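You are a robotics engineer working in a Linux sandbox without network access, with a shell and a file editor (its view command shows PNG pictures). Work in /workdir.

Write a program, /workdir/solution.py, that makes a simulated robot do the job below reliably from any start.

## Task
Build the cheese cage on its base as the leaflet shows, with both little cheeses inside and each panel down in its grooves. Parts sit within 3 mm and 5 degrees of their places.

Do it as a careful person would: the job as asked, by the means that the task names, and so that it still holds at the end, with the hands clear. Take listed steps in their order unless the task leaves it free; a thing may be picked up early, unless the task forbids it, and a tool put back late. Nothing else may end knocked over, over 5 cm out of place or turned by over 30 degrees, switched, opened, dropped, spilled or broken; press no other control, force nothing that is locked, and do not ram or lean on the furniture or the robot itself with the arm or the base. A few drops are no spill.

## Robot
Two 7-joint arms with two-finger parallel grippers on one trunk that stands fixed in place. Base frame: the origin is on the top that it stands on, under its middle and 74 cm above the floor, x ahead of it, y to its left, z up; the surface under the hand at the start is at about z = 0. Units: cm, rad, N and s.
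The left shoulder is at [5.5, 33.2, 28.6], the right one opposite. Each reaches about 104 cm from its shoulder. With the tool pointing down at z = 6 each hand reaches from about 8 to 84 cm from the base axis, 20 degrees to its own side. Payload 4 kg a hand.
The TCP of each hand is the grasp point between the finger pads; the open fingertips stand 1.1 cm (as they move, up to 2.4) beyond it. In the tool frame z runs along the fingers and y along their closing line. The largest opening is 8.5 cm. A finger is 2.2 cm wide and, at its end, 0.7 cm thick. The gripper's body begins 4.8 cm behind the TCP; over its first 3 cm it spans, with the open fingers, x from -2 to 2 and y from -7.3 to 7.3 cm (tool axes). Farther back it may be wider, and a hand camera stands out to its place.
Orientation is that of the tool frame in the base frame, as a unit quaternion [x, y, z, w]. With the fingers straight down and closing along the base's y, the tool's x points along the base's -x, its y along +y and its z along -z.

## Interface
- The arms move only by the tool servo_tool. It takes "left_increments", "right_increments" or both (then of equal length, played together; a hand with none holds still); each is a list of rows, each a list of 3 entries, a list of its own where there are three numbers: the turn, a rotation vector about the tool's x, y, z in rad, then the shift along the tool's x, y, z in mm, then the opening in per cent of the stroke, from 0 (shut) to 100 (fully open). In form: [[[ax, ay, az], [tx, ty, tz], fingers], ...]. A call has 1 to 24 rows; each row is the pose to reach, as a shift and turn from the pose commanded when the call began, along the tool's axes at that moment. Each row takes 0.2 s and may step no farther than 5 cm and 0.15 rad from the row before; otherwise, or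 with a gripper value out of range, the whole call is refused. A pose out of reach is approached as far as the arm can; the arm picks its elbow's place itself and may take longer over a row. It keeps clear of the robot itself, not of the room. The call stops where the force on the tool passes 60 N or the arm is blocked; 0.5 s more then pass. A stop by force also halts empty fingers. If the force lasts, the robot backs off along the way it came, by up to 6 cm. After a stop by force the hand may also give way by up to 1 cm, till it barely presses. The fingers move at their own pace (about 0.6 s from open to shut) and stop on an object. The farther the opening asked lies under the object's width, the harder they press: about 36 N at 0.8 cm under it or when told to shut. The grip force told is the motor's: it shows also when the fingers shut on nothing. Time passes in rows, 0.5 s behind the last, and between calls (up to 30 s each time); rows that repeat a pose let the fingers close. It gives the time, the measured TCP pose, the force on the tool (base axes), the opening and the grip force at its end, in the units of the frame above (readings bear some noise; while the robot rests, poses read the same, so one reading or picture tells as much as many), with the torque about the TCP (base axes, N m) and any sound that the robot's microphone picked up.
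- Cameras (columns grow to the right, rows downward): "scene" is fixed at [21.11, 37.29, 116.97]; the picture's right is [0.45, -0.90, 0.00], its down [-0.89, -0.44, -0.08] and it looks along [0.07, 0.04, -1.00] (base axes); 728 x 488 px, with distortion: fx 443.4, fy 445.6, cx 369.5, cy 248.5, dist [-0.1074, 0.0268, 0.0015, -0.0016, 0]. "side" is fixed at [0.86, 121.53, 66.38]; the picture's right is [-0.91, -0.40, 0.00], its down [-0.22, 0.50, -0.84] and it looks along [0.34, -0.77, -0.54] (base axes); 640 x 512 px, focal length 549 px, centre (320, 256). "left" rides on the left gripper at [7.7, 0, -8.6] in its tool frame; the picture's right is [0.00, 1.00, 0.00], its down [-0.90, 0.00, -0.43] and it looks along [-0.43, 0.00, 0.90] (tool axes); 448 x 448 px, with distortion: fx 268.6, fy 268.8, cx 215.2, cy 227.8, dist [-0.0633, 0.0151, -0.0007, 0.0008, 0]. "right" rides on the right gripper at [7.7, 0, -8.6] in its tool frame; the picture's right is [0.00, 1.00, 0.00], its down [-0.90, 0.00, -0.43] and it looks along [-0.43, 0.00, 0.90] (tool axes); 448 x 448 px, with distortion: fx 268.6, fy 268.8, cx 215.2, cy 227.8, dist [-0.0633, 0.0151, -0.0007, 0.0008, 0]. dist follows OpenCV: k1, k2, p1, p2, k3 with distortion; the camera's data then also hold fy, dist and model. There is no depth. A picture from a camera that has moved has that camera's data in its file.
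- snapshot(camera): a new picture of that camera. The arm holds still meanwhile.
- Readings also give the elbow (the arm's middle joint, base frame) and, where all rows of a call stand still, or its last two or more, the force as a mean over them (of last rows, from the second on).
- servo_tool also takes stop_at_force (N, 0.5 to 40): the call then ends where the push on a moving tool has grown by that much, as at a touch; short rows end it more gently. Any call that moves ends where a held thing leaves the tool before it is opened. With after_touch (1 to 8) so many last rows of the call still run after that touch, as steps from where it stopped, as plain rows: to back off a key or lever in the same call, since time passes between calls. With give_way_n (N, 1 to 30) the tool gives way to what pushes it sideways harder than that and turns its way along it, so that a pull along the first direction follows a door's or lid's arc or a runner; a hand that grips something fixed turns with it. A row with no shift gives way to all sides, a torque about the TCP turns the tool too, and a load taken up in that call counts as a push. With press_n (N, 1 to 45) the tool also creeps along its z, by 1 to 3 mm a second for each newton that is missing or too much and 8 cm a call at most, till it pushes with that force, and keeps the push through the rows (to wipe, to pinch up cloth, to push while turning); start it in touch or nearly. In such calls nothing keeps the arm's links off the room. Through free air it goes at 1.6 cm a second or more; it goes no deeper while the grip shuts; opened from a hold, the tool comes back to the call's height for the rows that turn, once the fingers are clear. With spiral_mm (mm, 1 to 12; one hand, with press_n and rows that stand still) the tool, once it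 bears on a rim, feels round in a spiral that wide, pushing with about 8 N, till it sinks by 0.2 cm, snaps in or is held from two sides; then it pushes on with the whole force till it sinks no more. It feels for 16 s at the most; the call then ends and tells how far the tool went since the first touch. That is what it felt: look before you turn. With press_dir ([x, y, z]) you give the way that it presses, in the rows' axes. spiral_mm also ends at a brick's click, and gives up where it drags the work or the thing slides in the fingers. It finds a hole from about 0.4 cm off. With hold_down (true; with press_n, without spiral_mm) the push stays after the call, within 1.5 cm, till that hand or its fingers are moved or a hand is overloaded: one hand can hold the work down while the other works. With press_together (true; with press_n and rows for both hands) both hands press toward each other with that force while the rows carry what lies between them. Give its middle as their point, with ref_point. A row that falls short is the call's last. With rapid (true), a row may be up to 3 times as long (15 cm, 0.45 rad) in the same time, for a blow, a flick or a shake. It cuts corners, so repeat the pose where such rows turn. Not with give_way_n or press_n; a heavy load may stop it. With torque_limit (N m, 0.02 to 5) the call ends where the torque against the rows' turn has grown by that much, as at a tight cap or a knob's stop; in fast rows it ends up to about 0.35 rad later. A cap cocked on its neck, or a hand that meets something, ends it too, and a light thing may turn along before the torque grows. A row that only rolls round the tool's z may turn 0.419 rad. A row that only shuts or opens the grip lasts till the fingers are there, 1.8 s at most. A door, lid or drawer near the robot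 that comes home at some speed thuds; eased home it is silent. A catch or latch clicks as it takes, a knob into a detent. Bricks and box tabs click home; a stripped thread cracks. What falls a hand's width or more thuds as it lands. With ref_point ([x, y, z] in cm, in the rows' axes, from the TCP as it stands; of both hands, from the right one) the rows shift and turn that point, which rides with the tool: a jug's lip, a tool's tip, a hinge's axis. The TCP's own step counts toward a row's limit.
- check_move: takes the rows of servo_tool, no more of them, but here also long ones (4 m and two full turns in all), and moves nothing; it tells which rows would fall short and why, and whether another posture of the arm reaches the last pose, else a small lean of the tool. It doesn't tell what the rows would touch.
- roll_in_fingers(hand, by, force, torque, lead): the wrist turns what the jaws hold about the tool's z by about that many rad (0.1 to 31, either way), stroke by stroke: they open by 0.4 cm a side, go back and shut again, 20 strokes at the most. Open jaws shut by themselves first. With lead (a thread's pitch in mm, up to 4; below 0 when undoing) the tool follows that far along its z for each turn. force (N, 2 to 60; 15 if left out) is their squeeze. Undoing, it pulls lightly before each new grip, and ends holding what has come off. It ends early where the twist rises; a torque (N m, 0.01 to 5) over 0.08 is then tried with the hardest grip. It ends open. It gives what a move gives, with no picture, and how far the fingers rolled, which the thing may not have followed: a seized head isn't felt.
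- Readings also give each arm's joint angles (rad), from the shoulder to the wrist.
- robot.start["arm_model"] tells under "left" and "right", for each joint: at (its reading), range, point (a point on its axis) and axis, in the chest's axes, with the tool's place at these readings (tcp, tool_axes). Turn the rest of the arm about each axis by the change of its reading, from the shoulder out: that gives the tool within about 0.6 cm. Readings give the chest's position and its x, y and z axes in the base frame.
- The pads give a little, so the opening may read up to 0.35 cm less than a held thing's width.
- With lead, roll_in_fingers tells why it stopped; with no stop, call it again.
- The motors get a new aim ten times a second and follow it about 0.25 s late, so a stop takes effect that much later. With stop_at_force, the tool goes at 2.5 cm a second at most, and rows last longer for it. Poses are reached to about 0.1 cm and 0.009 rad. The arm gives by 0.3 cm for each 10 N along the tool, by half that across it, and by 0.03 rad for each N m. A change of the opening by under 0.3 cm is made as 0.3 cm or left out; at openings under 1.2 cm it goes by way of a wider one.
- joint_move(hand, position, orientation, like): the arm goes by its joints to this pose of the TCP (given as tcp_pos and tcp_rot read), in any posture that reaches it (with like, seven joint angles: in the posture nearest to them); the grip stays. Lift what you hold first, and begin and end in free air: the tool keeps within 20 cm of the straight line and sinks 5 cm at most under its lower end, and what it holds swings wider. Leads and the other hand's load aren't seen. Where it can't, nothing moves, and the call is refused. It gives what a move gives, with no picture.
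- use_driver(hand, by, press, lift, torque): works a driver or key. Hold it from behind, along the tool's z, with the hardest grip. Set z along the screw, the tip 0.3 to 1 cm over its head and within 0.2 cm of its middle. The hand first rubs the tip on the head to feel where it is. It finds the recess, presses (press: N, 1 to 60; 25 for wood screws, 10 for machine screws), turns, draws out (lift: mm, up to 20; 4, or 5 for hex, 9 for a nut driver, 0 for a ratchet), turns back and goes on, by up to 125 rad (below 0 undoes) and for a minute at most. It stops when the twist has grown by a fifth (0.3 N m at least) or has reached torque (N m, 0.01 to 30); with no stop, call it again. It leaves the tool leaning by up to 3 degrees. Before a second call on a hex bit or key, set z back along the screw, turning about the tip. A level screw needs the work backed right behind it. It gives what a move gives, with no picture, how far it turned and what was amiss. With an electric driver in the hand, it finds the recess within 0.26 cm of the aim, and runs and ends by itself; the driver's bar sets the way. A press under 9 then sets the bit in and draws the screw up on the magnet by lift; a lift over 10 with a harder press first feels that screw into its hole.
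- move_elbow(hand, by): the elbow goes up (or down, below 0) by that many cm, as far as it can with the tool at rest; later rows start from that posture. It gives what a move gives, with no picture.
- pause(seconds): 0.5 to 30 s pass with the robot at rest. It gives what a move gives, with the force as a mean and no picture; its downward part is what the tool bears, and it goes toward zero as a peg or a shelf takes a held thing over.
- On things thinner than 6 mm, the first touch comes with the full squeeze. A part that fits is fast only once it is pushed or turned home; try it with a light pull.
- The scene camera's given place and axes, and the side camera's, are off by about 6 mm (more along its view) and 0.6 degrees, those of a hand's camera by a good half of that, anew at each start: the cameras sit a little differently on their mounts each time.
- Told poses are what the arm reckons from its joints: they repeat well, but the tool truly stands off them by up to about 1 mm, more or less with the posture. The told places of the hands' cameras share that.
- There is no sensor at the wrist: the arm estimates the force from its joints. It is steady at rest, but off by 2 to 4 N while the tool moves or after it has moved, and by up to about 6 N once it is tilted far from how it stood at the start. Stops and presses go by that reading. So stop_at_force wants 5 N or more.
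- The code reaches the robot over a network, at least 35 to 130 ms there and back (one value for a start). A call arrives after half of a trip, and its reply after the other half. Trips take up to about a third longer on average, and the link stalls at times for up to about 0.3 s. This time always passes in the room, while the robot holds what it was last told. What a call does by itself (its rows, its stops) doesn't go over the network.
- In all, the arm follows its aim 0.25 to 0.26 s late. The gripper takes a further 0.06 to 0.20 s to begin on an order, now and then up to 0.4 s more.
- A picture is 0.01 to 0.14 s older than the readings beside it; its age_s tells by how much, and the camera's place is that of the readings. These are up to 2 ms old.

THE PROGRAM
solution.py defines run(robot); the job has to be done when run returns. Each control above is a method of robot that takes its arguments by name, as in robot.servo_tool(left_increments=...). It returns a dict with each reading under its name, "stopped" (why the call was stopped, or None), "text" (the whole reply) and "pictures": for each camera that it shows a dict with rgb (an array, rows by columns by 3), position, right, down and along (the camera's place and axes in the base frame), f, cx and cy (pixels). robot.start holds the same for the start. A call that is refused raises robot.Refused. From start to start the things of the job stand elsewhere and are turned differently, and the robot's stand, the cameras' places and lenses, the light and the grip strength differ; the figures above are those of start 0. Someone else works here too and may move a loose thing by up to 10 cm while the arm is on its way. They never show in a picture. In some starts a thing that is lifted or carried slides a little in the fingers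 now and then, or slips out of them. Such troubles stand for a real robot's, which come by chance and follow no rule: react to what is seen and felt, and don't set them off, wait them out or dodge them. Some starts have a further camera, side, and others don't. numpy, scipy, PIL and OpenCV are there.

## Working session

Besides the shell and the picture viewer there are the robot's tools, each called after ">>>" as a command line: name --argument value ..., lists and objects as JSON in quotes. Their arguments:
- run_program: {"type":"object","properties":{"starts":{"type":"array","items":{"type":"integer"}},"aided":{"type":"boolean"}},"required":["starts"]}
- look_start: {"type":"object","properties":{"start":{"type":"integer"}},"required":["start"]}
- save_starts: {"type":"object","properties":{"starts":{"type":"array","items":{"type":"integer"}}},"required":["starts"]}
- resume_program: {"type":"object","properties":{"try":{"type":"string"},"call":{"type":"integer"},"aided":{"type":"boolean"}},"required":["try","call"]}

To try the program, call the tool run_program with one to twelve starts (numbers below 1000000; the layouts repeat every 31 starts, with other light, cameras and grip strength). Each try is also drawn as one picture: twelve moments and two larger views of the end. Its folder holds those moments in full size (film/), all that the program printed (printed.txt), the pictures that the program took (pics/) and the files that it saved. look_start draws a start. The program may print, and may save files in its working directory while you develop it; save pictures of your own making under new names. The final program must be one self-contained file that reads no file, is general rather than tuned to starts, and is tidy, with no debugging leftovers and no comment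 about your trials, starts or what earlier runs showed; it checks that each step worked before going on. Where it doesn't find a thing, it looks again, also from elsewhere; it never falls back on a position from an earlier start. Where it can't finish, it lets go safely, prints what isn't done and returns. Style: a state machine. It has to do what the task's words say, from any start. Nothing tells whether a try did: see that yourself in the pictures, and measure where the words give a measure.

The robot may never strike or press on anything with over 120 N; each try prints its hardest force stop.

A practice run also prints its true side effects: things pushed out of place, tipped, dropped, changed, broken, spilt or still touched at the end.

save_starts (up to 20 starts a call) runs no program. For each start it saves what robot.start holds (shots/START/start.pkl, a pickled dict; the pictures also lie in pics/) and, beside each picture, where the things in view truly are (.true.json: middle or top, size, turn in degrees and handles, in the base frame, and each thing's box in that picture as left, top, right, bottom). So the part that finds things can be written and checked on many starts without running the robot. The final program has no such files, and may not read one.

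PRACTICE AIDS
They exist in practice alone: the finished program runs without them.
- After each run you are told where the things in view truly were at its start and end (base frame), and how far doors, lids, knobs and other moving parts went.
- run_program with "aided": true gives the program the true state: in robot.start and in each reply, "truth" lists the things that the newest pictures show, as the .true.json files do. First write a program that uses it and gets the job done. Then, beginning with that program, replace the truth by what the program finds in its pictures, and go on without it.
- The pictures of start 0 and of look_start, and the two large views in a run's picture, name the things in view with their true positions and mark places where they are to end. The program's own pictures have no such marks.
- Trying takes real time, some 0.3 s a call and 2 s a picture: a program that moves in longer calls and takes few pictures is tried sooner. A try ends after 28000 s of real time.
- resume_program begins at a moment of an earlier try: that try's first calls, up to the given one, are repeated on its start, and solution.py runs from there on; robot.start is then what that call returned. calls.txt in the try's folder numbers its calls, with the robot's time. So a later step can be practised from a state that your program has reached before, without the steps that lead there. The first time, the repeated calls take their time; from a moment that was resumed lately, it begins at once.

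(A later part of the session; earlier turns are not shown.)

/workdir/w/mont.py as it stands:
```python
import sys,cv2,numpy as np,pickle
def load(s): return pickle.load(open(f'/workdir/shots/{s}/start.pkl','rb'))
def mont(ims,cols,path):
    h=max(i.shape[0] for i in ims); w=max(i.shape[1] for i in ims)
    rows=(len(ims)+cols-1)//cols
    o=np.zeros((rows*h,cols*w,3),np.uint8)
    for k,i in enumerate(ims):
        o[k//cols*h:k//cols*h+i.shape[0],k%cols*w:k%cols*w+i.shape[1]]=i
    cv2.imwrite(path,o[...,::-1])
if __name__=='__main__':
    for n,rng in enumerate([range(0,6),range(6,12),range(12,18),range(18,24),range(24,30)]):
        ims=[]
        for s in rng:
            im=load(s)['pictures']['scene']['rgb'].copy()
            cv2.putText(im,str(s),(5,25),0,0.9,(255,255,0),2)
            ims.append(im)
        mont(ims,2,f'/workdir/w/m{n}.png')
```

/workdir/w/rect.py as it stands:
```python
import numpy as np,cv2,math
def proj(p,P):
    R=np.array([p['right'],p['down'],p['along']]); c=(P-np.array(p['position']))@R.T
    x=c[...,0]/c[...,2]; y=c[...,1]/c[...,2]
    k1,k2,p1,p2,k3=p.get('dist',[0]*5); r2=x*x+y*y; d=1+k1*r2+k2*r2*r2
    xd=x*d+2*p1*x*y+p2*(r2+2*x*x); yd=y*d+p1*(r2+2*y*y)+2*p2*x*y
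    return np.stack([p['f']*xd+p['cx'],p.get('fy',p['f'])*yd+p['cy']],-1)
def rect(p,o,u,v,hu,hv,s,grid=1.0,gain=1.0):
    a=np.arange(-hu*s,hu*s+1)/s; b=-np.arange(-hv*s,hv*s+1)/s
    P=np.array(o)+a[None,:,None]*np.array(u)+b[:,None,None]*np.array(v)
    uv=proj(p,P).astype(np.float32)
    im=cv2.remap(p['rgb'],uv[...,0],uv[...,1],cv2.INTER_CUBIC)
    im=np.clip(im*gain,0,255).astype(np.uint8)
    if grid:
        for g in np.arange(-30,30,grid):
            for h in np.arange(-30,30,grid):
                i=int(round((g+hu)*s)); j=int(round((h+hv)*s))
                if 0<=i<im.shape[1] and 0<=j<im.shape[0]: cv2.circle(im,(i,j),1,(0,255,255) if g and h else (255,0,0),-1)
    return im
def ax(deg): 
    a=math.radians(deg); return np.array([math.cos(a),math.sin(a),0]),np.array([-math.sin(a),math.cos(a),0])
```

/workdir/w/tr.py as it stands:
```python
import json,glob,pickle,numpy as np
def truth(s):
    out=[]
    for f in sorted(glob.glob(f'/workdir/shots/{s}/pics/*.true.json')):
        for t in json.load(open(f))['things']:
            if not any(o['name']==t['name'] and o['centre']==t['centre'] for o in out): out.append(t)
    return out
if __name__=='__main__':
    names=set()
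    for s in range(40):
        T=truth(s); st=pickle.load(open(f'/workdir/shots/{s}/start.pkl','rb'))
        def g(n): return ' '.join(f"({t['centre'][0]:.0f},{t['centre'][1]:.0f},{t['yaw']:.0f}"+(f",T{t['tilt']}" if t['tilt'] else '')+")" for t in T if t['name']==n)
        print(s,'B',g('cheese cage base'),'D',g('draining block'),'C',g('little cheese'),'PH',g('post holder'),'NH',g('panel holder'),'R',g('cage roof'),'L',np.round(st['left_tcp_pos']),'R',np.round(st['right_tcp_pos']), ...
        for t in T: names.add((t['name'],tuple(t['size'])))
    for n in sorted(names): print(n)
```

View /workdir/w/a.png

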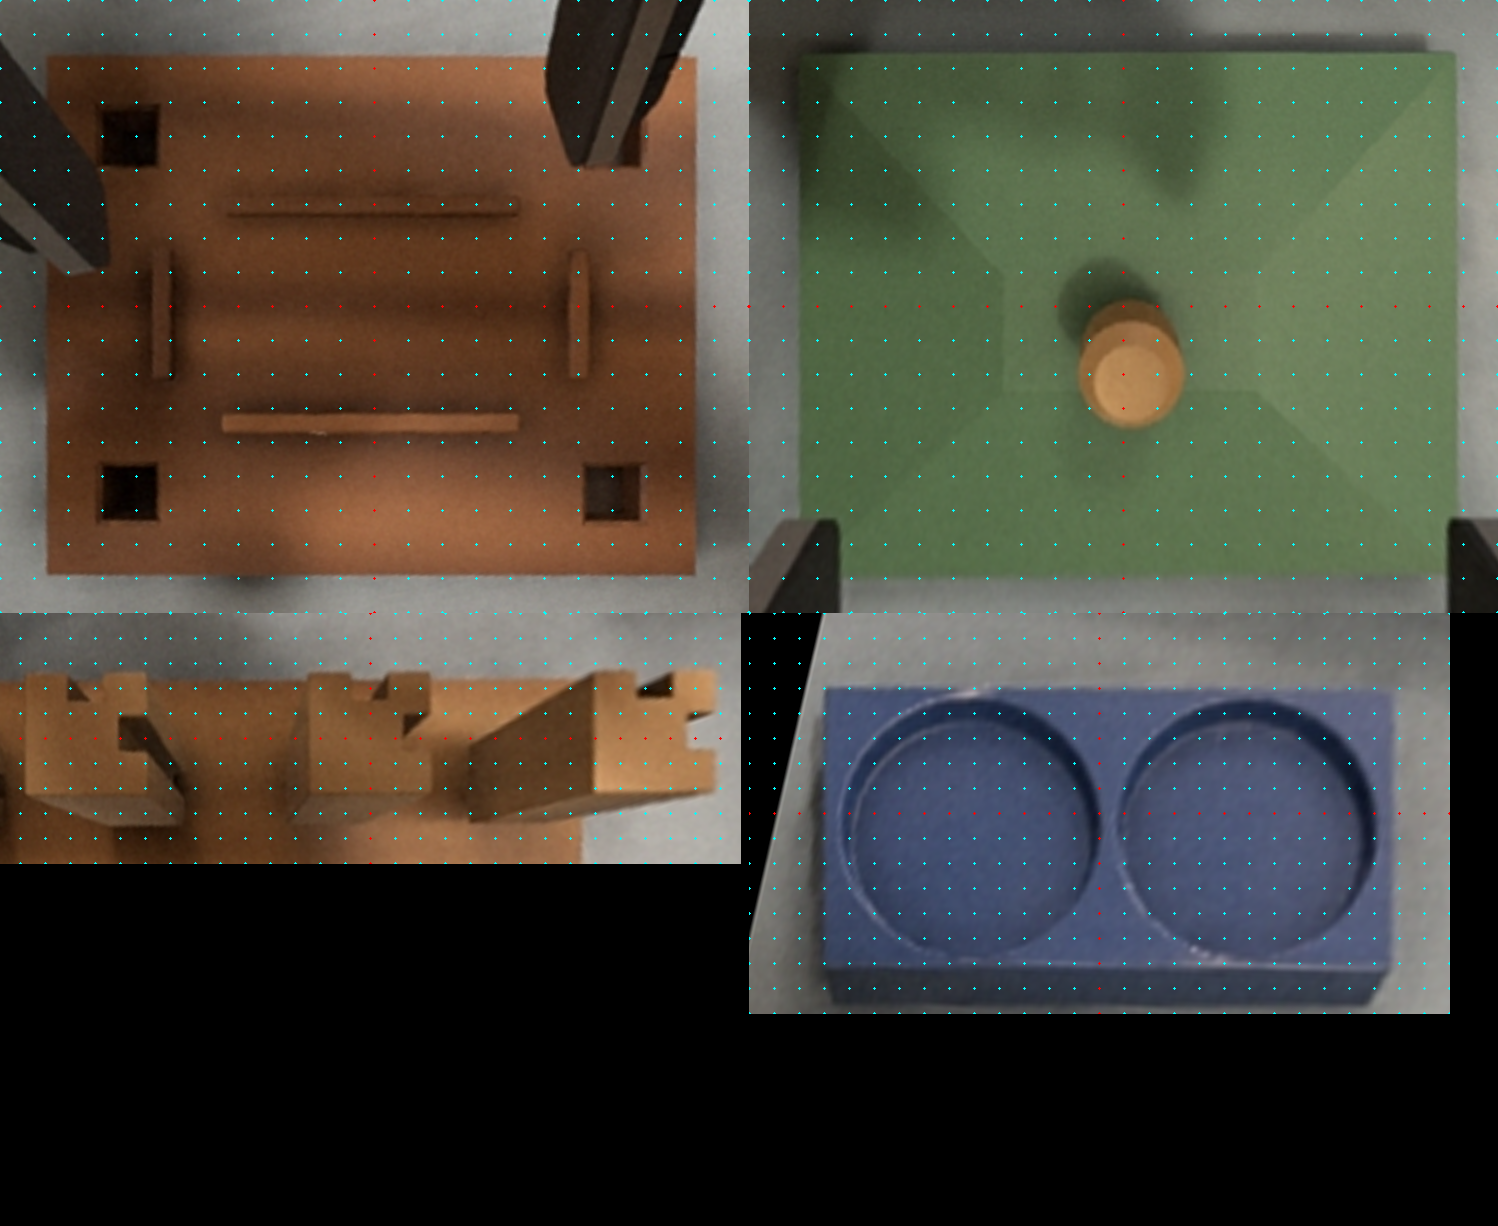

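```bash
cd /workdir; python3 - <<'E'
import pickle,numpy as np
from scipy.spatial.transform import Rotation as Rot
np.set_printoptions(precision=3,suppress=True,linewidth=150)
for s in (0,20):
  st=pickle.load(open(f'shots/{s}/start.pkl','rb'))
  for h in ('left','right'):
    m=st['arm_model'][h]; R=np.eye(3); t=np.zeros(3); A=[];P=[]
    for a,p,q in zip(m['axis'],m['point'],m['at']):
        a=np.array(a);p=np.array(p); A.append(R@a); P.append(R@p+t)
        r=Rot.from_rotvec(-q*a/np.linalg.norm(a)).as_matrix(); t=R@(p-r@p)+t; R=R@r
    print(s,h); print(np.c_[A,P] if s==0 else np.array(P)[-1]); print(R@m['tcp']+t, (R@np.array(m['tool_axes']).T).T.ravel())
E
```

```text
0 left
[[  0.      0.     -1.      6.     33.    -12.83 ]
 [ -0.      1.      0.      5.998  33.533   0.   ]
 [ -0.      0.      1.      6.     34.173  21.046]
 [ -0.      1.     -0.      6.001  33.537  42.076]
 [ -0.     -0.      1.      5.992  32.9    62.914]
 [ -0.      1.     -0.      5.997  32.885  73.51 ]
 [ -0.      0.      1.      5.993  32.869  90.25 ]]
[  5.998  32.87  104.46 ] [-1. -0. -0.  0. -1.  0. -0.  0.  1.]
0 right
[[  0.      0.      1.      6.    -33.    -12.83 ]
 [  0.      1.      0.      6.004 -33.536   0.   ]
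 [  0.      0.     -1.      5.992 -34.175  21.036]
 [ -0.      1.     -0.      5.993 -33.539  42.075]
 [  0.     -0.     -1.      5.988 -32.899  62.919]
 [ -0.      1.      0.      5.991 -32.884  73.519]
 [  0.      0.     -1.      5.996 -32.862  90.269]]
[  6.002 -32.859 104.469] [-1. -0. -0.  0. -1. -0. -0. -0.  1.]
20 left
[ 5.993 32.863 90.27 ]
[  5.992  32.858 104.47 ] [-1. -0. -0.  0. -1. -0. -0. -0.  1.]
20 right
[  5.988 -32.859  90.264]
[  5.994 -32.861 104.464] [-1. -0. -0.  0. -1.  0. -0.  0.  1.]
```

```bash
cd /workdir; cat > w/kin.py <<'E'
import numpy as np, pickle, math
from scipy.spatial.transform import Rotation as Rot
SIGN={'left':np.array([-1,1,1,1,1,1,1.]),'right':np.array([1,1,-1,1,-1,1,-1.])}
SH={'left':np.array([6,33,28.58]),'right':np.array([6,-33,28.58])}
def rz(a):
    c,s=np.cos(a),np.sin(a); return np.array([[c,-s,0],[s,c,0],[0,0,1.]])
def ry(a):
    c,s=np.cos(a),np.sin(a); return np.array([[c,0,s],[0,1.,0],[-s,0,c]])
def wrap(a): return (a+np.pi)%(2*np.pi)-np.pi
def ik(h,p,R,q3=0.):
    sd=1 if h=='left' else -1
    o1,o2=1.175*sd,-1.305*sd; L1,L2,L3=42.08,31.43,30.95
    W=np.array(p)-L3*R[:,2]-SH[h]; q4=1.5
    for _ in range(4):
        c=(W@W-L1**2-L2**2-o1**2-o2**2-2*o1*(o2*np.cos(q3)+L2*np.sin(q4)*np.sin(q3)))/(2*L1*L2)
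        q4=np.arccos(np.clip(c,-1,1))
    w=rz(q3)@[L2*np.sin(q4),o2,L1+L2*np.cos(q4)]+[0,o1,0]
    rho=np.sqrt(max(W[0]**2+W[1]**2-w[1]**2,0))
    q1=np.arctan2(W[1],W[0])-np.arctan2(w[1],rho); q2=np.arctan2(rho,W[2])-np.arctan2(w[0],w[2])
    M=(rz(q1)@ry(q2)@rz(q3)@ry(q4)).T@R@rz(np.pi)
    q5=np.arctan2(M[1,2],M[0,2]); q6=np.arccos(M[2,2]); q7=np.arctan2(M[2,1],-M[2,0])
    return wrap(np.array([q1,q2,q3,q4,q5,q6,q7]))*SIGN[h]
def down(yaw, pitch=0.0):
    return rz(yaw)@np.diag([-1.,1.,-1.])@ry(pitch)
E
cat w/kin.py > solution.py; cat >> solution.py <<'E'
def run(robot):
    np.set_printoptions(precision=3,suppress=True,linewidth=170)
    h='right'; t=[0]
    def show(r,p,R,tag):
        P=np.array(r[h+'_tcp_pos']); Q=Rot.from_quat(r[h+'_tcp_rot']).as_matrix()
        print(tag,'dt %.1f'%(r['clock']-t[0]),'err',P-p,Rot.from_matrix(Q@R.T).as_rotvec(),'q',np.array(r[h+'_joint angles']),'F',r[h+'_contact_force'],r['stopped']); t[0]=r['clock']
        return P,Q
    def jm(p,R,q3=0):
        q=ik(h,p,R,q3); print('like',q)
        try: r=robot.joint_move(hand=h,position=list(map(float,p)),orientation=list(map(float,Rot.from_matrix(R).as_quat())),like=list(map(float,q)))
        except robot.Refused as e: print('REFUSED',e); return
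        if t[0]==0: print(r['text'][-400:])
        return show(r,np.array(p),R,'jm')
    def sv(d,p,R,w=(0,0,0),n=1):
        r=robot.servo_tool(right_increments=[[list(map(float,np.array(w)*(i+1)/n)),list(map(float,10*R.T@np.array(d)*(i+1)/n)),100] for i in range(n)]); return show(r,np.array(p),R,'sv')
    R=down(0); p=np.array([44,-10,25.]); jm(p,R)
    sv([0,0,0],p,R)
    p=p+[0,0,-4]; P,Q=sv([0,0,-4],p,R)
    for i in range(3): P,Q=sv(p-P,p,R,Rot.from_matrix(Q.T@R).as_rotvec())
    for i in range(3):
        p=p+[0.05,0.05,0]; sv([0.05,0.05,0],p,R)
    p=p+[0,0,-8]; sv([0,0,-8],p,R,n=4)
    p=p+[0,0,8]; sv([0,0,8],p,R,n=4)
    jm([44,-10,25],down(-1.5)); jm([44,-10,25],down(-3)); jm([44,-10,25],down(-4.3)); jm([44,-10,25],down(0.6))
    jm([25,-15,25],down(0.),0.4); jm([65,-5,20],down(-1.5,0.3),0); jm([85,-15,20],down(0.2,-0.9),0);jm([44,-10,25],down(0),-0.5)
    jm([44,-10,25.5],down(0),-0.5)
    print(robot.check_move(right_increments=[[[0,0,0],[400,100,0],100],[[0,0,0],[-600,100,0],100]]))
E
```

```text
(no output)
```

>>> run_program --starts '[2]'

```text
start 2: the program ran to its end; ended at 62 s after 21 calls; force stops 0; side effects: none; picture: runs/007_start2/film.png
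truly, at the start (base frame, cm): cheese cage base middle [44.3, -5.0, 1.6], turned -102.0 degrees; grooved post middle [11.2, -12.4, 6.6], turned -19.0 degrees; grooved post middle [16.9, -14.3, 6.6], turned -19.0 degrees; grooved post middle [22.6, -16.2, 6.6], turned -19.0 degrees; grooved post middle [28.3, -18.1, 6.6], turned -19.0 degrees; draining block middle [17.7, -1.7, 0.9], turned 14.0 degrees; little cheese middle [61.5, 8.1, 1.1], turned -14.0 degrees; little cheese middle [76.5, -20.2, 1.1], turned -14.0 degrees; long gauze panel middle [72.9, -5.7, 5.6], turned 95.0 degrees; long gauze panel middle [68.5, -6.1, 5.6], turned 95.0 degrees; short gauze panel middle [64.2, -6.5, 5.6], turned 95.0 degrees; short gauze panel middle [59.8, -6.9, 5.6], turned 95.0 degrees; cage roof middle [15.8, 13.2, 2.7], turned 1.0 degrees; leaflet middle [54.6, 25.6, 13.3], turned -9.0 degrees; panel holder middle [66.3, -6.3, 1.1], turned 95.0 degrees; post holder middle [19.7, -15.2, 1.2], turned -19.0 degrees
truly, at the end (base frame, cm): cheese cage base middle [44.3, -5.0, 1.6], turned -102.0 degrees; grooved post middle [11.2, -12.4, 6.6], turned -19.0 degrees; grooved post middle [16.9, -14.3, 6.6], turned -19.0 degrees; grooved post middle [22.6, -16.2, 6.6], turned -19.0 degrees; grooved post middle [28.3, -18.1, 6.6], turned -19.0 degrees; draining block middle [17.7, -1.7, 0.9], turned 14.0 degrees; little cheese middle [61.5, 8.1, 1.1], turned -14.0 degrees; little cheese middle [76.5, -20.2, 1.1], turned -14.0 degrees; long gauze panel middle [72.9, -5.7, 5.6], turned 95.0 degrees; long gauze panel middle [68.5, -6.1, 5.6], turned 95.0 degrees; short gauze panel middle [64.2, -6.5, 5.6], turned 95.0 degrees; short gauze panel middle [59.8, -6.9, 5.6],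 turned 95.0 degrees; cage roof middle [15.8, 13.2, 2.7], turned 1.0 degrees; leaflet middle [54.6, 25.6, 13.3], turned -9.0 degrees; panel holder middle [66.3, -6.3, 1.1], turned 95.0 degrees; post holder middle [19.7, -15.2, 1.2], turned -19.0 degrees
 [0.0, 2.1, -0.9] None
sv dt 0.7 err [-0.02 -0.1  -0.06] [-0.002  0.004  0.004] q [ 0.518  0.421 -0.03   1.653  0.012  1.073  2.594] F [-0.2, 0.6, -0.6] None
sv dt 1.4 err [-0.03 -0.06 -0.02] [-0.002  0.006  0.004] q [ 0.51   0.532 -0.045  1.768  0.03   0.846  2.578] F [-0.5, 0.7, 1.6] None
sv dt 1.3 err [-0.02 -0.07  0.08] [0.    0.004 0.004] q [ 0.513  0.419 -0.04   1.651  0.017  1.075  2.588] F [-0.4, 1.5, -0.9] None
like [ 0.541  0.372 -0.     1.585 -0.     1.185  1.1  ]
jm dt 5.1 err [0.01 0.06 0.06] [ 0.001 -0.001  0.007] q [ 0.536  0.374 -0.007  1.581  0.002  1.187  1.105] F [-0.6, 1.4, -1.1] None
like [ 0.541  0.372 -0.     1.585 -0.     1.185 -0.4  ]
jm dt 5.0 err [ 0.   -0.04 -0.05] [0.004 0.    0.003] q [ 0.543  0.37   0.009  1.588 -0.007  1.182 -0.387] F [-1.7, 2.1, 1.5] None
like [ 0.541  0.372 -0.     1.585 -0.     1.185 -1.7  ]
jm dt 4.5 err [-0.02  0.01 -0.04] [ 0.003 -0.002 -0.001] q [ 0.548  0.37   0.01   1.59  -0.005  1.178 -1.695] F [-0.2, 0.4, -1.3] None
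like [ 0.541  0.372 -0.     1.585 -0.     1.185 -3.083]
jm dt 4.6 err [ 0.    0.01 -0.05] [ 0.001 -0.002  0.003] q [ 0.604  0.37   0.089  1.59  -0.035  1.182 -3.047] F [-0.1, -1.1, -0.4] None
like [ 0.338 -0.03  -0.4    2.084 -0.013  1.085  2.41 ]
jm dt 16.5 err [0.01 0.04 0.02] [0.002 0.002 0.   ] q [ 0.311 -0.03  -0.422  2.084 -0.017  1.086  2.416] F [0.3, 1.2, 0.0] None
like [ 0.304  0.858 -0.     0.923 -0.303  1.302  1.41 ]
jm dt 3.6 err [ 0.01 -0.02 -0.09] [0.001 0.    0.002] q [ 0.293  0.859 -0.026  0.923 -0.286  1.297  1.405] F [-0.2, 0.6, -0.3] None
like [ 0.232  0.826 -0.     1.35   0.361  0.071  2.761]
jm dt 4.6 err [-0.01 -0.04  0.  ] [ 0.001 -0.002 -0.004] q [ 0.23   0.826 -0.003  1.353  0.435  0.068  2.688] F [-0.6, 2.1, -1.0] None
like [ 0.891  0.391  0.5    1.598 -0.197  1.203  2.79 ]
jm dt 4.0 err [-0.05  0.02 -0.03] [-0.004 -0.002  0.   ] q [ 0.843  0.382  0.424  1.599 -0.161  1.197  2.754] F [-0.5, 1.2, 0.1] None
like [ 0.891  0.386  0.5    1.588 -0.194  1.217  2.787]
jm dt 0.8 err [ 0.    0.02 -0.01] [-0.004 -0.002  0.   ] q [ 0.841  0.379  0.422  1.587 -0.159  1.211  2.752] F [-1.1, 1.2, -0.1] None
{'stopped': None, 'text': "right hand would fall short: row 1, 2 (row 1: the arm would meet the robot's body; short by 1.3 cm and 0.0 rad; no clear posture reaches the last pose from here)", 'right hand would fall short': "row 1, 2 (row 1: the arm would meet the robot's body; short by 1.3 cm and 0.0 rad; no clear posture reaches the last pose from here)", 'pictures': {}}
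```

```bash
cd /workdir; head -14 runs/007_start2/printed.txt; for s in 2 0; do python3 - <<E
import json,numpy as np
E
done; python3 - <<'E'
import sys; sys.path.insert(0,'/workdir/w')
from mont import *; from rect import *
ims=[]
for s in (15,9,7,3):
    p=load(s)['pictures']['scene']; im=p['rgb'].copy()
    for z in range(0,100,10):
        u=proj(p,np.array([0,0,z*1.])); cv2.circle(im,tuple(int(x) for x in u),2,(0,255,255),-1)
    a=np.linspace(0,6.28,24); 
    for u in proj(p,np.c_[5*np.cos(a),5*np.sin(a),0*a]): cv2.circle(im,tuple(int(x) for x in u),1,(255,0,0),-1)
    u=proj(p,np.array([0,0,10.])).astype(int); x=np.clip(u[0]-150,0,728-300); y=np.clip(u[1]-100,0,488-200)
    ims.append(cv2.resize(im[y:y+200,x:x+300],None,fx=1.6,fy=1.6))
for s in (0,13):
    ims.append(cv2.resize(load(s)['pictures']['side']['rgb'],(400,320)))
mont(ims,3,'/workdir/w/a.png')
E
```

```text
like [ 0.541  0.372 -0.     1.585 -0.     1.185  2.6  ]
t_tcp_pos: [43.98, -10.03, 25.07]
right_tcp_rot: [0.0, 1.0, 0.001, 0.0]
right_contact_force: [1.3, -0.6, 0.9]
right_ft_torque: [0.02, 0.02, 0.08]
right_width: 8.53
right_gripper_force: 0.2
right_joint angles: [0.527, 0.37, -0.019, 1.585, 0.005, 1.185, 2.595]
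right_elbow: [19.4, -25.8, 67.81]
chest position: [0.01, -0.01, 28.61]
chest axes: [[1.0, 0.0001, 0.0], [-0.0001, 1.0, 0.0], [0.0, 0.0, 1.0]]
jm dt 4.2 err [-0.02 -0.03  0.07] [0.002 0.    0.   ] q [ 0.527  0.37  -0.019  1.585  0.005  1.185  2.595] F [1.3, -0.6, 0.9] None
sv dt 0.8 err [-0.03  0.01  0.01] [0.    0.002 0.002] q [ 0.527  0.374 -0.019  1.583  0.007  1.187  2.595] F [0.8, -0.2, -0.3] None
sv dt 0.7 err [0.02 0.01 0.07] [-0.002  0.002  0.002] q [ 0.522  0.415 -0.028  1.656  0.012  1.072  2.59 ] F [-1.3, 1.5, -1.3] None
```

View /workdir/w/a.png

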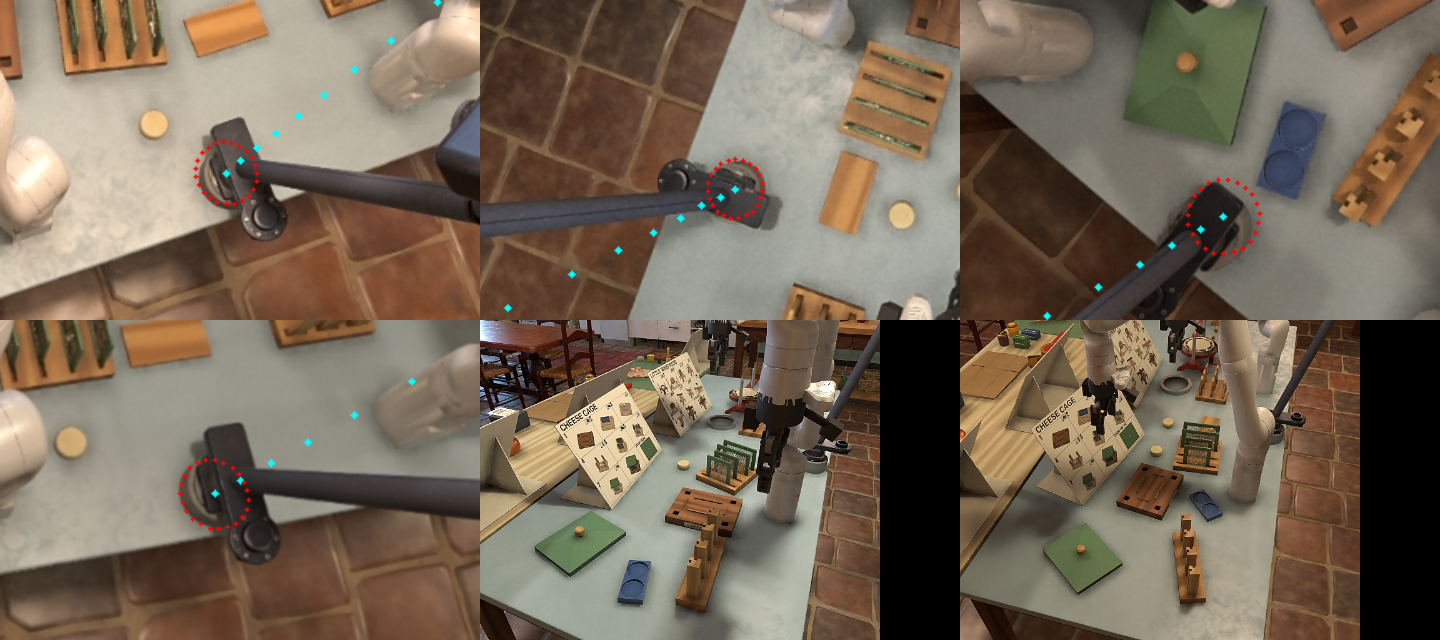

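```bash
cd /workdir; sed -n 15,21p runs/007_start2/printed.txt; ls -la --time-style=full-iso runs/006_start2 runs/007_start2 | head -20
```

```text
sv dt 0.8 err [-0.01  0.02 -0.04] [0.    0.002 0.002] q [ 0.52   0.415 -0.028  1.66   0.012  1.068  2.59 ] F [-1.3, 1.6, -1.4] None
sv dt 0.7 err [ 0.    0.03 -0.02] [ 0.004 -0.006 -0.006] q [ 0.522  0.41  -0.028  1.667  0.012  1.058  2.583] F [-1.2, 2.1, -0.6] None
sv dt 0.8 err [-0.01 -0.09 -0.03] [-0.002  0.004  0.004] q [ 0.518  0.415 -0.03   1.66   0.012  1.072  2.594] F [-0.3, 1.4, -0.7] None
sv dt 0.7 err [-0.02 -0.02 -0.07] [-0.002  0.004  0.004] q [ 0.518  0.419 -0.03   1.655  0.012  1.073  2.592] F [0.1, 2.0, -0.8] None
sv dt 0.8 err [-0.06 -0.08 -0.07] [-0.002  0.004  0.004] q [ 0.518  0.419 -0.03   1.656  0.012  1.072  2.592] F [0.0, 2.1, -0.9] None
sv dt 0.7 err [-0.02 -0.1  -0.06] [-0.002  0.004  0.004] q [ 0.518  0.421 -0.03   1.653  0.012  1.073  2.594] F [-0.2, 0.6, -0.6] None
sv dt 1.4 err [-0.03 -0.06 -0.02] [-0.002  0.006  0.004] q [ 0.51   0.532 -0.045  1.768  0.03   0.846  2.578] F [-0.5, 0.7, 1.6] None
runs/006_start2:
total 9360
drwxr-xr-x 4 agent agent    4096 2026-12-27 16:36:08.214772481 +0000 .
drwxr-xr-x 7 agent agent    4096 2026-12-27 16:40:20.978781720 +0000 ..
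-rw-r--r-- 1 agent agent    1049 1970-01-01 00:00:00.000000000 +0000 calls.txt
drwxr-xr-x 2 agent agent    4096 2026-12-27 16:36:08.186772480 +0000 film
-rw-r--r-- 1 agent agent 1605737 1970-01-01 00:00:00.000000000 +0000 film.png
-rw-r--r-- 1 agent agent 7943262 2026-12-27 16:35:55.418772014 +0000 out.pkl
drwxr-xr-x 2 agent agent    4096 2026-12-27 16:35:55.401439035 +0000 pics
-rw-r--r-- 1 agent agent    2171 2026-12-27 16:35:54.852118277 +0000 printed.txt
-rw-r--r-- 1 agent agent    3594 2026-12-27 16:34:58.967383388 +0000 solution.py

runs/007_start2:
total 1352
drwxr-xr-x 4 agent agent    4096 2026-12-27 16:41:00.534783165 +0000 .
drwxr-xr-x 7 agent agent    4096 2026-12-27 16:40:20.978781720 +0000 ..
-rw-r--r-- 1 agent agent     424 1970-01-01 00:00:00.000000000 +0000 calls.txt
drwxr-xr-x 2 agent agent    4096 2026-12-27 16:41:00.514783165 +0000 film
-rw-r--r-- 1 agent agent 1354697 1970-01-01 00:00:00.000000000 +0000 film.png
drwxr-xr-x 2 agent agent    4096 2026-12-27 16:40:21.321799365 +0000 pics
```

```bash
mkdir -p /workdir/w/src; cd /workdir/w/src
cat > 10_geometry.py <<'E'
"""Builds the cheese cage: draining block, cheeses, posts, long panels, short panels, roof.

Things are found by their colours, measured by fitting their edges in the hand cameras'
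pictures, and put in place one by one by a state machine (class Job).
Units are cm, rad and N; poses are 4 x 4 matrices in the robot's base frame.
"""
import itertools
import math

import cv2
import numpy as np
from scipy.spatial import ConvexHull, cKDTree
from scipy.spatial.transform import Rotation

# ----------------------------------------------------------------------------- geometry

X, Y, Z = np.eye(3)


def shift(*offset):
    """The pose that shifts by the offset (one vector, an array of them, or x, y, z)."""
    offset = np.asarray(offset[0] if len(offset) == 1 else offset, float)
    pose = np.tile(np.eye(4), offset.shape[:-1] + (1, 1))
    pose[..., :3, 3] = offset
    return pose


def turn(axis, angle):
    """The pose that turns about the x, y or z axis by the angle (or an array of angles)."""
    k = int(np.argmax(axis))
    i, j = (k + 1) % 3, (k + 2) % 3
    pose = np.tile(np.eye(4), np.shape(angle) + (1, 1))
    pose[..., i, i] = pose[..., j, j] = np.cos(angle)
    pose[..., j, i] = np.sin(angle)
    pose[..., i, j] = -np.sin(angle)
    return pose


def screw(motion):
    """The pose for a shift (first three numbers) and a rotation vector (last three)."""
    pose = shift(motion[:3])
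    pose[:3, :3] = cv2.Rodrigues(np.array(motion[3:], float))[0]
    return pose


def unscrew(pose):
    return np.r_[pose[:3, 3], Rotation.from_matrix(pose[:3, :3]).as_rotvec()]


def inverse(pose):
    return np.linalg.inv(pose)


def move(pose, points):
    """The points as the pose (or each of an array of poses) carries them."""
    if pose.ndim == 2:
        return points @ pose[:3, :3].T + pose[:3, 3]
    return points @ np.swapaxes(pose[..., :3, :3], -1, -2) + pose[..., None, :3, 3]


def standing(x, y, yaw, z=0.0):
    return shift(x, y, z) @ turn(Z, yaw)


def yaw_of(pose):
    return math.atan2(pose[1, 0], pose[0, 0])


def tilt_of(pose):
    return math.acos(np.clip(pose[2, 2], -1, 1))


def wrap(angle, period=2 * math.pi):
    return (angle + period / 2) % period - period / 2


def length(vectors):
    return np.linalg.norm(vectors, axis=-1)


def unit(vectors):
    return vectors / np.maximum(length(vectors), 1e-9)[..., None]


def rectangle(half_x, half_y, z, x=0.0, y=0.0):
    return np.array([[x + a * half_x, y + b * half_y, z]
                     for a, b in ((1, 1), (-1, 1), (-1, -1), (1, -1))])


def circle(radius, z, x=0.0, sides=32):
    angles = np.arange(sides) * 2 * math.pi / sides
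    return np.c_[x + radius * np.cos(angles), radius * np.sin(angles), np.full(sides, z)]


def outline(corners):
    """The edges round a polygon."""
    return list(zip(corners, np.roll(corners, -1, axis=0)))


def prism_edges(lower, upper):
    return outline(lower) + outline(upper) + list(zip(lower, upper))


class Solid:
    """A convex body, given by its corners."""

    def __init__(self, *corners):
        self.corners = np.vstack(corners)
        planes = ConvexHull(self.corners).equations
        planes = planes[np.unique(planes.round(4) + 0.0, axis=0, return_index=True)[1]]
        self.normals, self.offsets = planes[:, :3], planes[:, 3]
        self.middle = (self.corners.min(0) + self.corners.max(0)) / 2
        self.half = np.ptp(self.corners, axis=0) / 2

    def distance(self, points):
        """How far the points lie outside at least; below 0 inside."""
        beyond = length(np.maximum(np.abs(points - self.middle) - self.half, 0))
        planes = (points @ self.normals.T + self.offsets).max(-1)
        return np.where(planes > 0, np.maximum(planes, beyond), planes)

    def hit(self, eye, points, grow=0.0):
        """Where the rays from the eye (0) through the points (1) enter; inf where they miss."""
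        height = self.normals @ eye + self.offsets - grow
        rate = (points - eye) @ self.normals.T
        cut = -height / np.where(np.abs(rate) < 1e-9, 1e-9, rate)
        enter = np.where(rate <= -1e-9, cut, 0).max(-1)
        leave = np.where(rate > -1e-9, cut, np.inf).min(-1)
        return np.where(enter < leave, enter, np.inf)


class Shape:
    """A part's model: its colour, its convex bodies and points along the edges that show."""

    def __init__(self, colour, solids, edges, step=0.2):
        self.colour, self.solids = colour, solids
        points, tangents = [], []
        for start, end in edges:
            count = max(1, round(length(end - start) / step))
            points.append(start + np.outer((np.arange(count) + 0.5) / count, end - start))
            tangents.append(np.tile(unit(end - start), (count, 1)))
        self.points, self.tangents = np.vstack(points), np.vstack(tangents)
        self.corners = np.vstack([solid.corners for solid in solids])
        self.middle = (self.corners.min(0) + self.corners.max(0)) / 2
        self.radius = length(self.corners - self.middle).max()


class Thing:
    """A shape somewhere: its pose counts from its carrier (a holder, the base or a hand)."""

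    def __init__(self, name, shape, local=None, carrier=None):
        self.name, self.shape, self.local, self.carrier = name, shape, local, carrier

    @property
    def pose(self):
        return self.local if self.carrier is None else self.carrier.pose @ self.local

    @property
    def middle(self):
        return move(self.pose, self.shape.middle)

    def hand_to(self, carrier):
        pose = self.pose
        self.carrier = carrier
        self.local = pose if carrier is None else inverse(carrier.pose) @ pose

    def distance(self, points):
        points = move(inverse(self.pose), points)
        return np.min([solid.distance(points) for solid in self.shape.solids], axis=0)

    def hit(self, eye, points, grow=0.0):
        back = inverse(self.pose)
        eye, points = move(back, eye), move(back, points)
        return np.min([solid.hit(eye, points, grow) for solid in self.shape.solids], axis=0)

E
cat > 20_shapes.py <<'E'

# ----------------------------------------------------------------------------- the kit
# Each part's frame lies in the middle of the face that it rests on, z up.

BASE_TOP = 2.6
SOCKET = (7.5, 5.5)
BLOCK_TOP = 1.8
DISH_X, DISH_FLOOR = 2.9, 1.0
CHEESE_RADIUS, CHEESE_TOP = 2.4, 2.1
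POST_HALF, POST_TOP, TENON = 1.3, 10.0, 1.7
PANEL_TOP = 9.9
ROOF_RIM, KNOB_TOP = 1.0, 5.3


def box(half_x, half_y, low, high, x=0.0, y=0.0):
    return rectangle(half_x, half_y, low, x, y), rectangle(half_x, half_y, high, x, y)


def base_shape(top=BASE_TOP, sx=SOCKET[0], sy=SOCKET[1], mouth=0.9):
    plate = box(10, 8, 0, top)
    edges = prism_edges(*plate)
    for a, b in itertools.product((1, -1), repeat=2):
        edges += outline(rectangle(mouth, mouth, top, a * sx, b * sy))
    return Shape("brown", [Solid(*plate)], edges)


def block_shape(dish=DISH_X, radius=2.7):
    body = box(5.9, 2.95, 0, BLOCK_TOP)
    return Shape("blue", [Solid(*body)], prism_edges(*body))


def cheese_shape(bevel=0.25):
    rings = [circle(CHEESE_RADIUS - bevel, 0), circle(CHEESE_RADIUS, bevel),
             circle(CHEESE_RADIUS, CHEESE_TOP - bevel), circle(CHEESE_RADIUS - bevel, CHEESE_TOP)]
    return Shape("cream", [Solid(*rings)], outline(rings[1]) + outline(rings[3]))


def post_shape(groove=0.4, depth=0.6):
    """The grooves face +x and +y."""
    h, floor = POST_HALF, POST_HALF - depth
    plan = [(-h, -h), (h, -h), (h, -groove), (floor, -groove), (floor, groove), (h, groove), (h, h),
            (groove, h), (groove, floor), (-groove, floor), (-groove, h), (-h, h)]
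    lower, upper = (np.c_[plan, np.full(len(plan), z)] for z in (0, POST_TOP))
    body = box(h, h, 0, POST_TOP)
    sides = [(a, b) for a, b in zip(lower, upper) if np.abs(a).max() == h]
    return Shape("orange", [Solid(*body), Solid(*box(0.8, 0.8, -TENON, 0))],
                 outline(body[0]) + outline(upper) + sides)


def panel_shape(half, frame=1.2):
    body = box(half, 0.3, 0, PANEL_TOP)
    return Shape("green", [Solid(*body)], prism_edges(*body))


def roof_shape(eaves=1.5, ridge=2.9):
    skirt = box(9.7, 7.7, 0, eaves)
    knob = circle(1.3, ridge, sides=12), circle(1.3, KNOB_TOP, sides=12)
    return Shape("green", [Solid(*skirt, rectangle(3.7, 1.7, ridge)), Solid(*knob)], prism_edges(*skirt))


def holder_shape(half_x, half_y, top):
    body = box(half_x, half_y, 0, top)
    return Shape("orange", [Solid(*body)], prism_edges(*body))


def leaflet_shape():
    """A sheet that leans back (toward +y) on a stand."""
    sheet = np.array([[-21, -9.65, 0], [21, -9.65, 0], [21, 5.5, 26.5], [-21, 5.5, 26.5]])
    return Shape("paper", [Solid(sheet, rectangle(21, 9.65, 0))], outline(sheet), step=0.5)


BASE, BLOCK, CHEESE, POST, ROOF = base_shape(), block_shape(), cheese_shape(), post_shape(), roof_shape()
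LONG_PANEL, SHORT_PANEL = panel_shape(6.7), panel_shape(4.7)
POST_HOLDER, PANEL_HOLDER = holder_shape(11.5, 3.5, 2.4), holder_shape(8, 8.5, 2.2)
LEAFLET = leaflet_shape()

E
cat > ../dev.py <<'E'
"""offline helpers"""
import sys,glob,json,pickle,os,types,numpy as np,cv2,math
sys.path.insert(0,'/workdir/w')
from mont import mont,load
from tr import truth
np.set_printoptions(precision=3,suppress=True,linewidth=170)
def source(pat='[0-8]*.py'): return ''.join(open(f).read() for f in sorted(glob.glob('/workdir/w/src/'+pat)))
def module():
    open('/workdir/w/cc.py','w').write(source()); import importlib, cc; return cc
def true_things(C,T):
    S={'cheese cage base':(C.BASE,1.55),'grooved post':(C.POST,4.15),'draining block':(C.BLOCK,.9),'little cheese':(C.CHEESE,1.05),'long gauze panel':(C.LONG_PANEL,4.95),'short gauze panel':(C.SHORT_PANEL,4.95),'cage roof':(C.ROOF,2.65),'post holder':(C.POST_HOLDER,1.2),'panel holder':(C.PANEL_HOLDER,1.1),'leaflet':(C.LEAFLET,13.3)}
    out=[]
    for t in T:
        if t['name'] in S:
            s,z=S[t['name']]; c=t['centre']; out.append(C.Thing(t['name'],s,C.standing(c[0],c[1],math.radians(t['yaw']),c[2]-z)))
    return out
def layout_truth(s):
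    """truth of a layout, gathered over all saved starts with it"""
    out=[]
    for d in glob.glob('/workdir/shots/*'):
        k=int(os.path.basename(d))
        if k%31==s%31:
            for t in truth(k):
                if not any(o['name']==t['name'] and np.linalg.norm(np.subtract(o['centre'],t['centre']))<1 for o in out): out.append(t)
    for holder,kids,z in (('post holder','grooved post',1.2),('panel holder','gauze panel',1.1)):
        k=[t for t in out if kids in t['name']]
        if not any(t['name']==holder for t in out) and len(k)==4:
            c=np.mean([t['centre'] for t in k],0); out.append(dict(name=holder,centre=[c[0],c[1],z],yaw=k[0]['yaw'],tilt=0))
    return out
E
cd /workdir; cat > w/col.py <<'E'
from dev import *
import rect
C=module()
rows={}
for s in range(40):
    st=load(s); th=true_things(C,layout_truth(s))
    for cam in ('scene','left','right','side'):
        p=st['pictures'].get(cam)
        if p is None: continue
        im=cv2.GaussianBlur(p['rgb'].astype(np.float32),(0,0),1.0)+4
        F=np.dstack([np.log(im.mean(2)),np.log(im[...,0]/im[...,1]),np.log(im[...,2]/im[...,1])])
        def at(P):
            u=np.round(rect.proj(p,P)).astype(int); H,W=im.shape[:2]
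            ok=(u[:,0]>=0)&(u[:,0]<W)&(u[:,1]>=0)&(u[:,1]<(H if cam in('scene','side') else 260))&((P-p['position'])@p['along']>5)
            return F[u[ok,1],u[ok,0]]
        b=[t for t in th if t.shape is C.BASE][0].middle
        g=np.random.default_rng(0).uniform(-35,35,(3000,3))*[1,1,0]+[b[0],b[1],0]
        f=at(g); 
        if len(f)<100: continue
        f=f[(f[:,0]>4.0)&(f[:,1]<0.15)&(f[:,2]>-0.2)]
        if len(f)<50: continue
        tab=np.median(f,0); rows.setdefault('table '+cam,[]).append(tab)
        for t in th:
            top={C.BASE:(6,4,2.6),C.BLOCK:(4,1.5,1.5),C.CHEESE:(.5,.5,2.1),C.ROOF:(7,5,2),C.POST_HOLDER:(10,2.5,2.4),C.PANEL_HOLDER:(7,7,2.2),C.LEAFLET:(19,0,0)}.get(t.shape)
            if top is None: continue
            q=np.random.default_rng(0).uniform(-1,1,(200,3))*[top[0],top[1],0]+[0,0,top[2]]
            if t.shape is C.LEAFLET: k=np.random.default_rng(1).uniform(.1,.9,200); q[:,1]=-9.65+15.15*k; q[:,2]=26.5*k
            f=at(C.move(t.pose,q))
            if len(f)>150: rows.setdefault(t.name+(' S' if cam in('scene','side') else ' H'),[]).append(np.median(f,0)-tab)
for k in sorted(rows):
    v=np.array(rows[k]); print(k.ljust(22),len(v),*[np.percentile(v[:,i],[10,25,50,75,90]).round(2) for i in range(3)])
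E
cd w; python3 col.py
```

```text
cage roof H            9 [-0.5  -0.46 -0.38 -0.33 -0.3 ] [-0.21 -0.2  -0.19 -0.17 -0.17] [-0.31 -0.31 -0.3  -0.28 -0.27]
cage roof S            80 [-0.61 -0.51 -0.45 -0.39 -0.35] [-0.21 -0.2  -0.19 -0.16 -0.1 ] [-0.32 -0.31 -0.3  -0.28 -0.26]
cheese cage base H     41 [-0.77 -0.53 -0.46 -0.36 -0.32] [0.36 0.37 0.41 0.42 0.44] [-0.38 -0.36 -0.34 -0.29 -0.28]
cheese cage base S     80 [-0.81 -0.59 -0.5  -0.42 -0.37] [0.36 0.39 0.43 0.46 0.48] [-0.46 -0.42 -0.37 -0.32 -0.29]
draining block H       17 [-0.95 -0.66 -0.47 -0.44 -0.34] [-0.19 -0.16 -0.13 -0.09 -0.08] [0.29 0.3  0.34 0.37 0.38]
draining block S       80 [-0.83 -0.7  -0.59 -0.51 -0.29] [-0.2  -0.18 -0.16 -0.1   0.06] [0.02 0.32 0.36 0.38 0.39]
leaflet S              62 [-0.24 -0.02  0.08  0.13  0.16] [0.11 0.12 0.13 0.14 0.14] [-0.14 -0.14 -0.13 -0.12 -0.12]
little cheese H        32 [0.09 0.12 0.17 0.21 0.3 ] [0.16 0.17 0.18 0.18 0.18] [-0.31 -0.31 -0.29 -0.28 -0.28]
little cheese S        160 [-0.21  0.06  0.14  0.2   0.25] [0.12 0.15 0.17 0.18 0.19] [-0.3  -0.29 -0.28 -0.25 -0.17]
panel holder H         16 [-0.67 -0.64 -0.53 -0.28 -0.24] [0.21 0.25 0.27 0.31 0.33] [-0.38 -0.37 -0.35 -0.34 -0.34]
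panel holder S         80 [-0.74 -0.65 -0.52 -0.37 -0.3 ] [0.17 0.23 0.26 0.29 0.32] [-0.39 -0.38 -0.35 -0.33 -0.31]
post holder H          9 [-0.97 -0.94 -0.73 -0.71 -0.64] [0.35 0.36 0.37 0.38 0.38] [-0.48 -0.46 -0.45 -0.44 -0.44]
post holder S          80 [-0.85 -0.78 -0.69 -0.53 -0.39] [0.33 0.35 0.37 0.38 0.39] [-0.5  -0.48 -0.46 -0.43 -0.4 ]
table left             40 [4.75 4.88 4.95 5.05 5.11] [-0.02  0.    0.01  0.03  0.05] [-0.11 -0.1  -0.09 -0.08 -0.05]
table right            40 [4.79 4.89 4.94 5.   5.05] [-0.02 -0.01  0.01  0.02  0.03] [-0.1  -0.1  -0.09 -0.07 -0.04]
table scene            40 [4.85 4.94 4.97 5.08 5.12] [-0.   -0.    0.02  0.04  0.04] [-0.11 -0.1  -0.09 -0.07 -0.05]
table side             40 [4.82 4.86 4.93 4.98 5.08] [-0.06 -0.05 -0.01  0.01  0.02] [-0.11 -0.1  -0.09 -0.06 -0.04]
```

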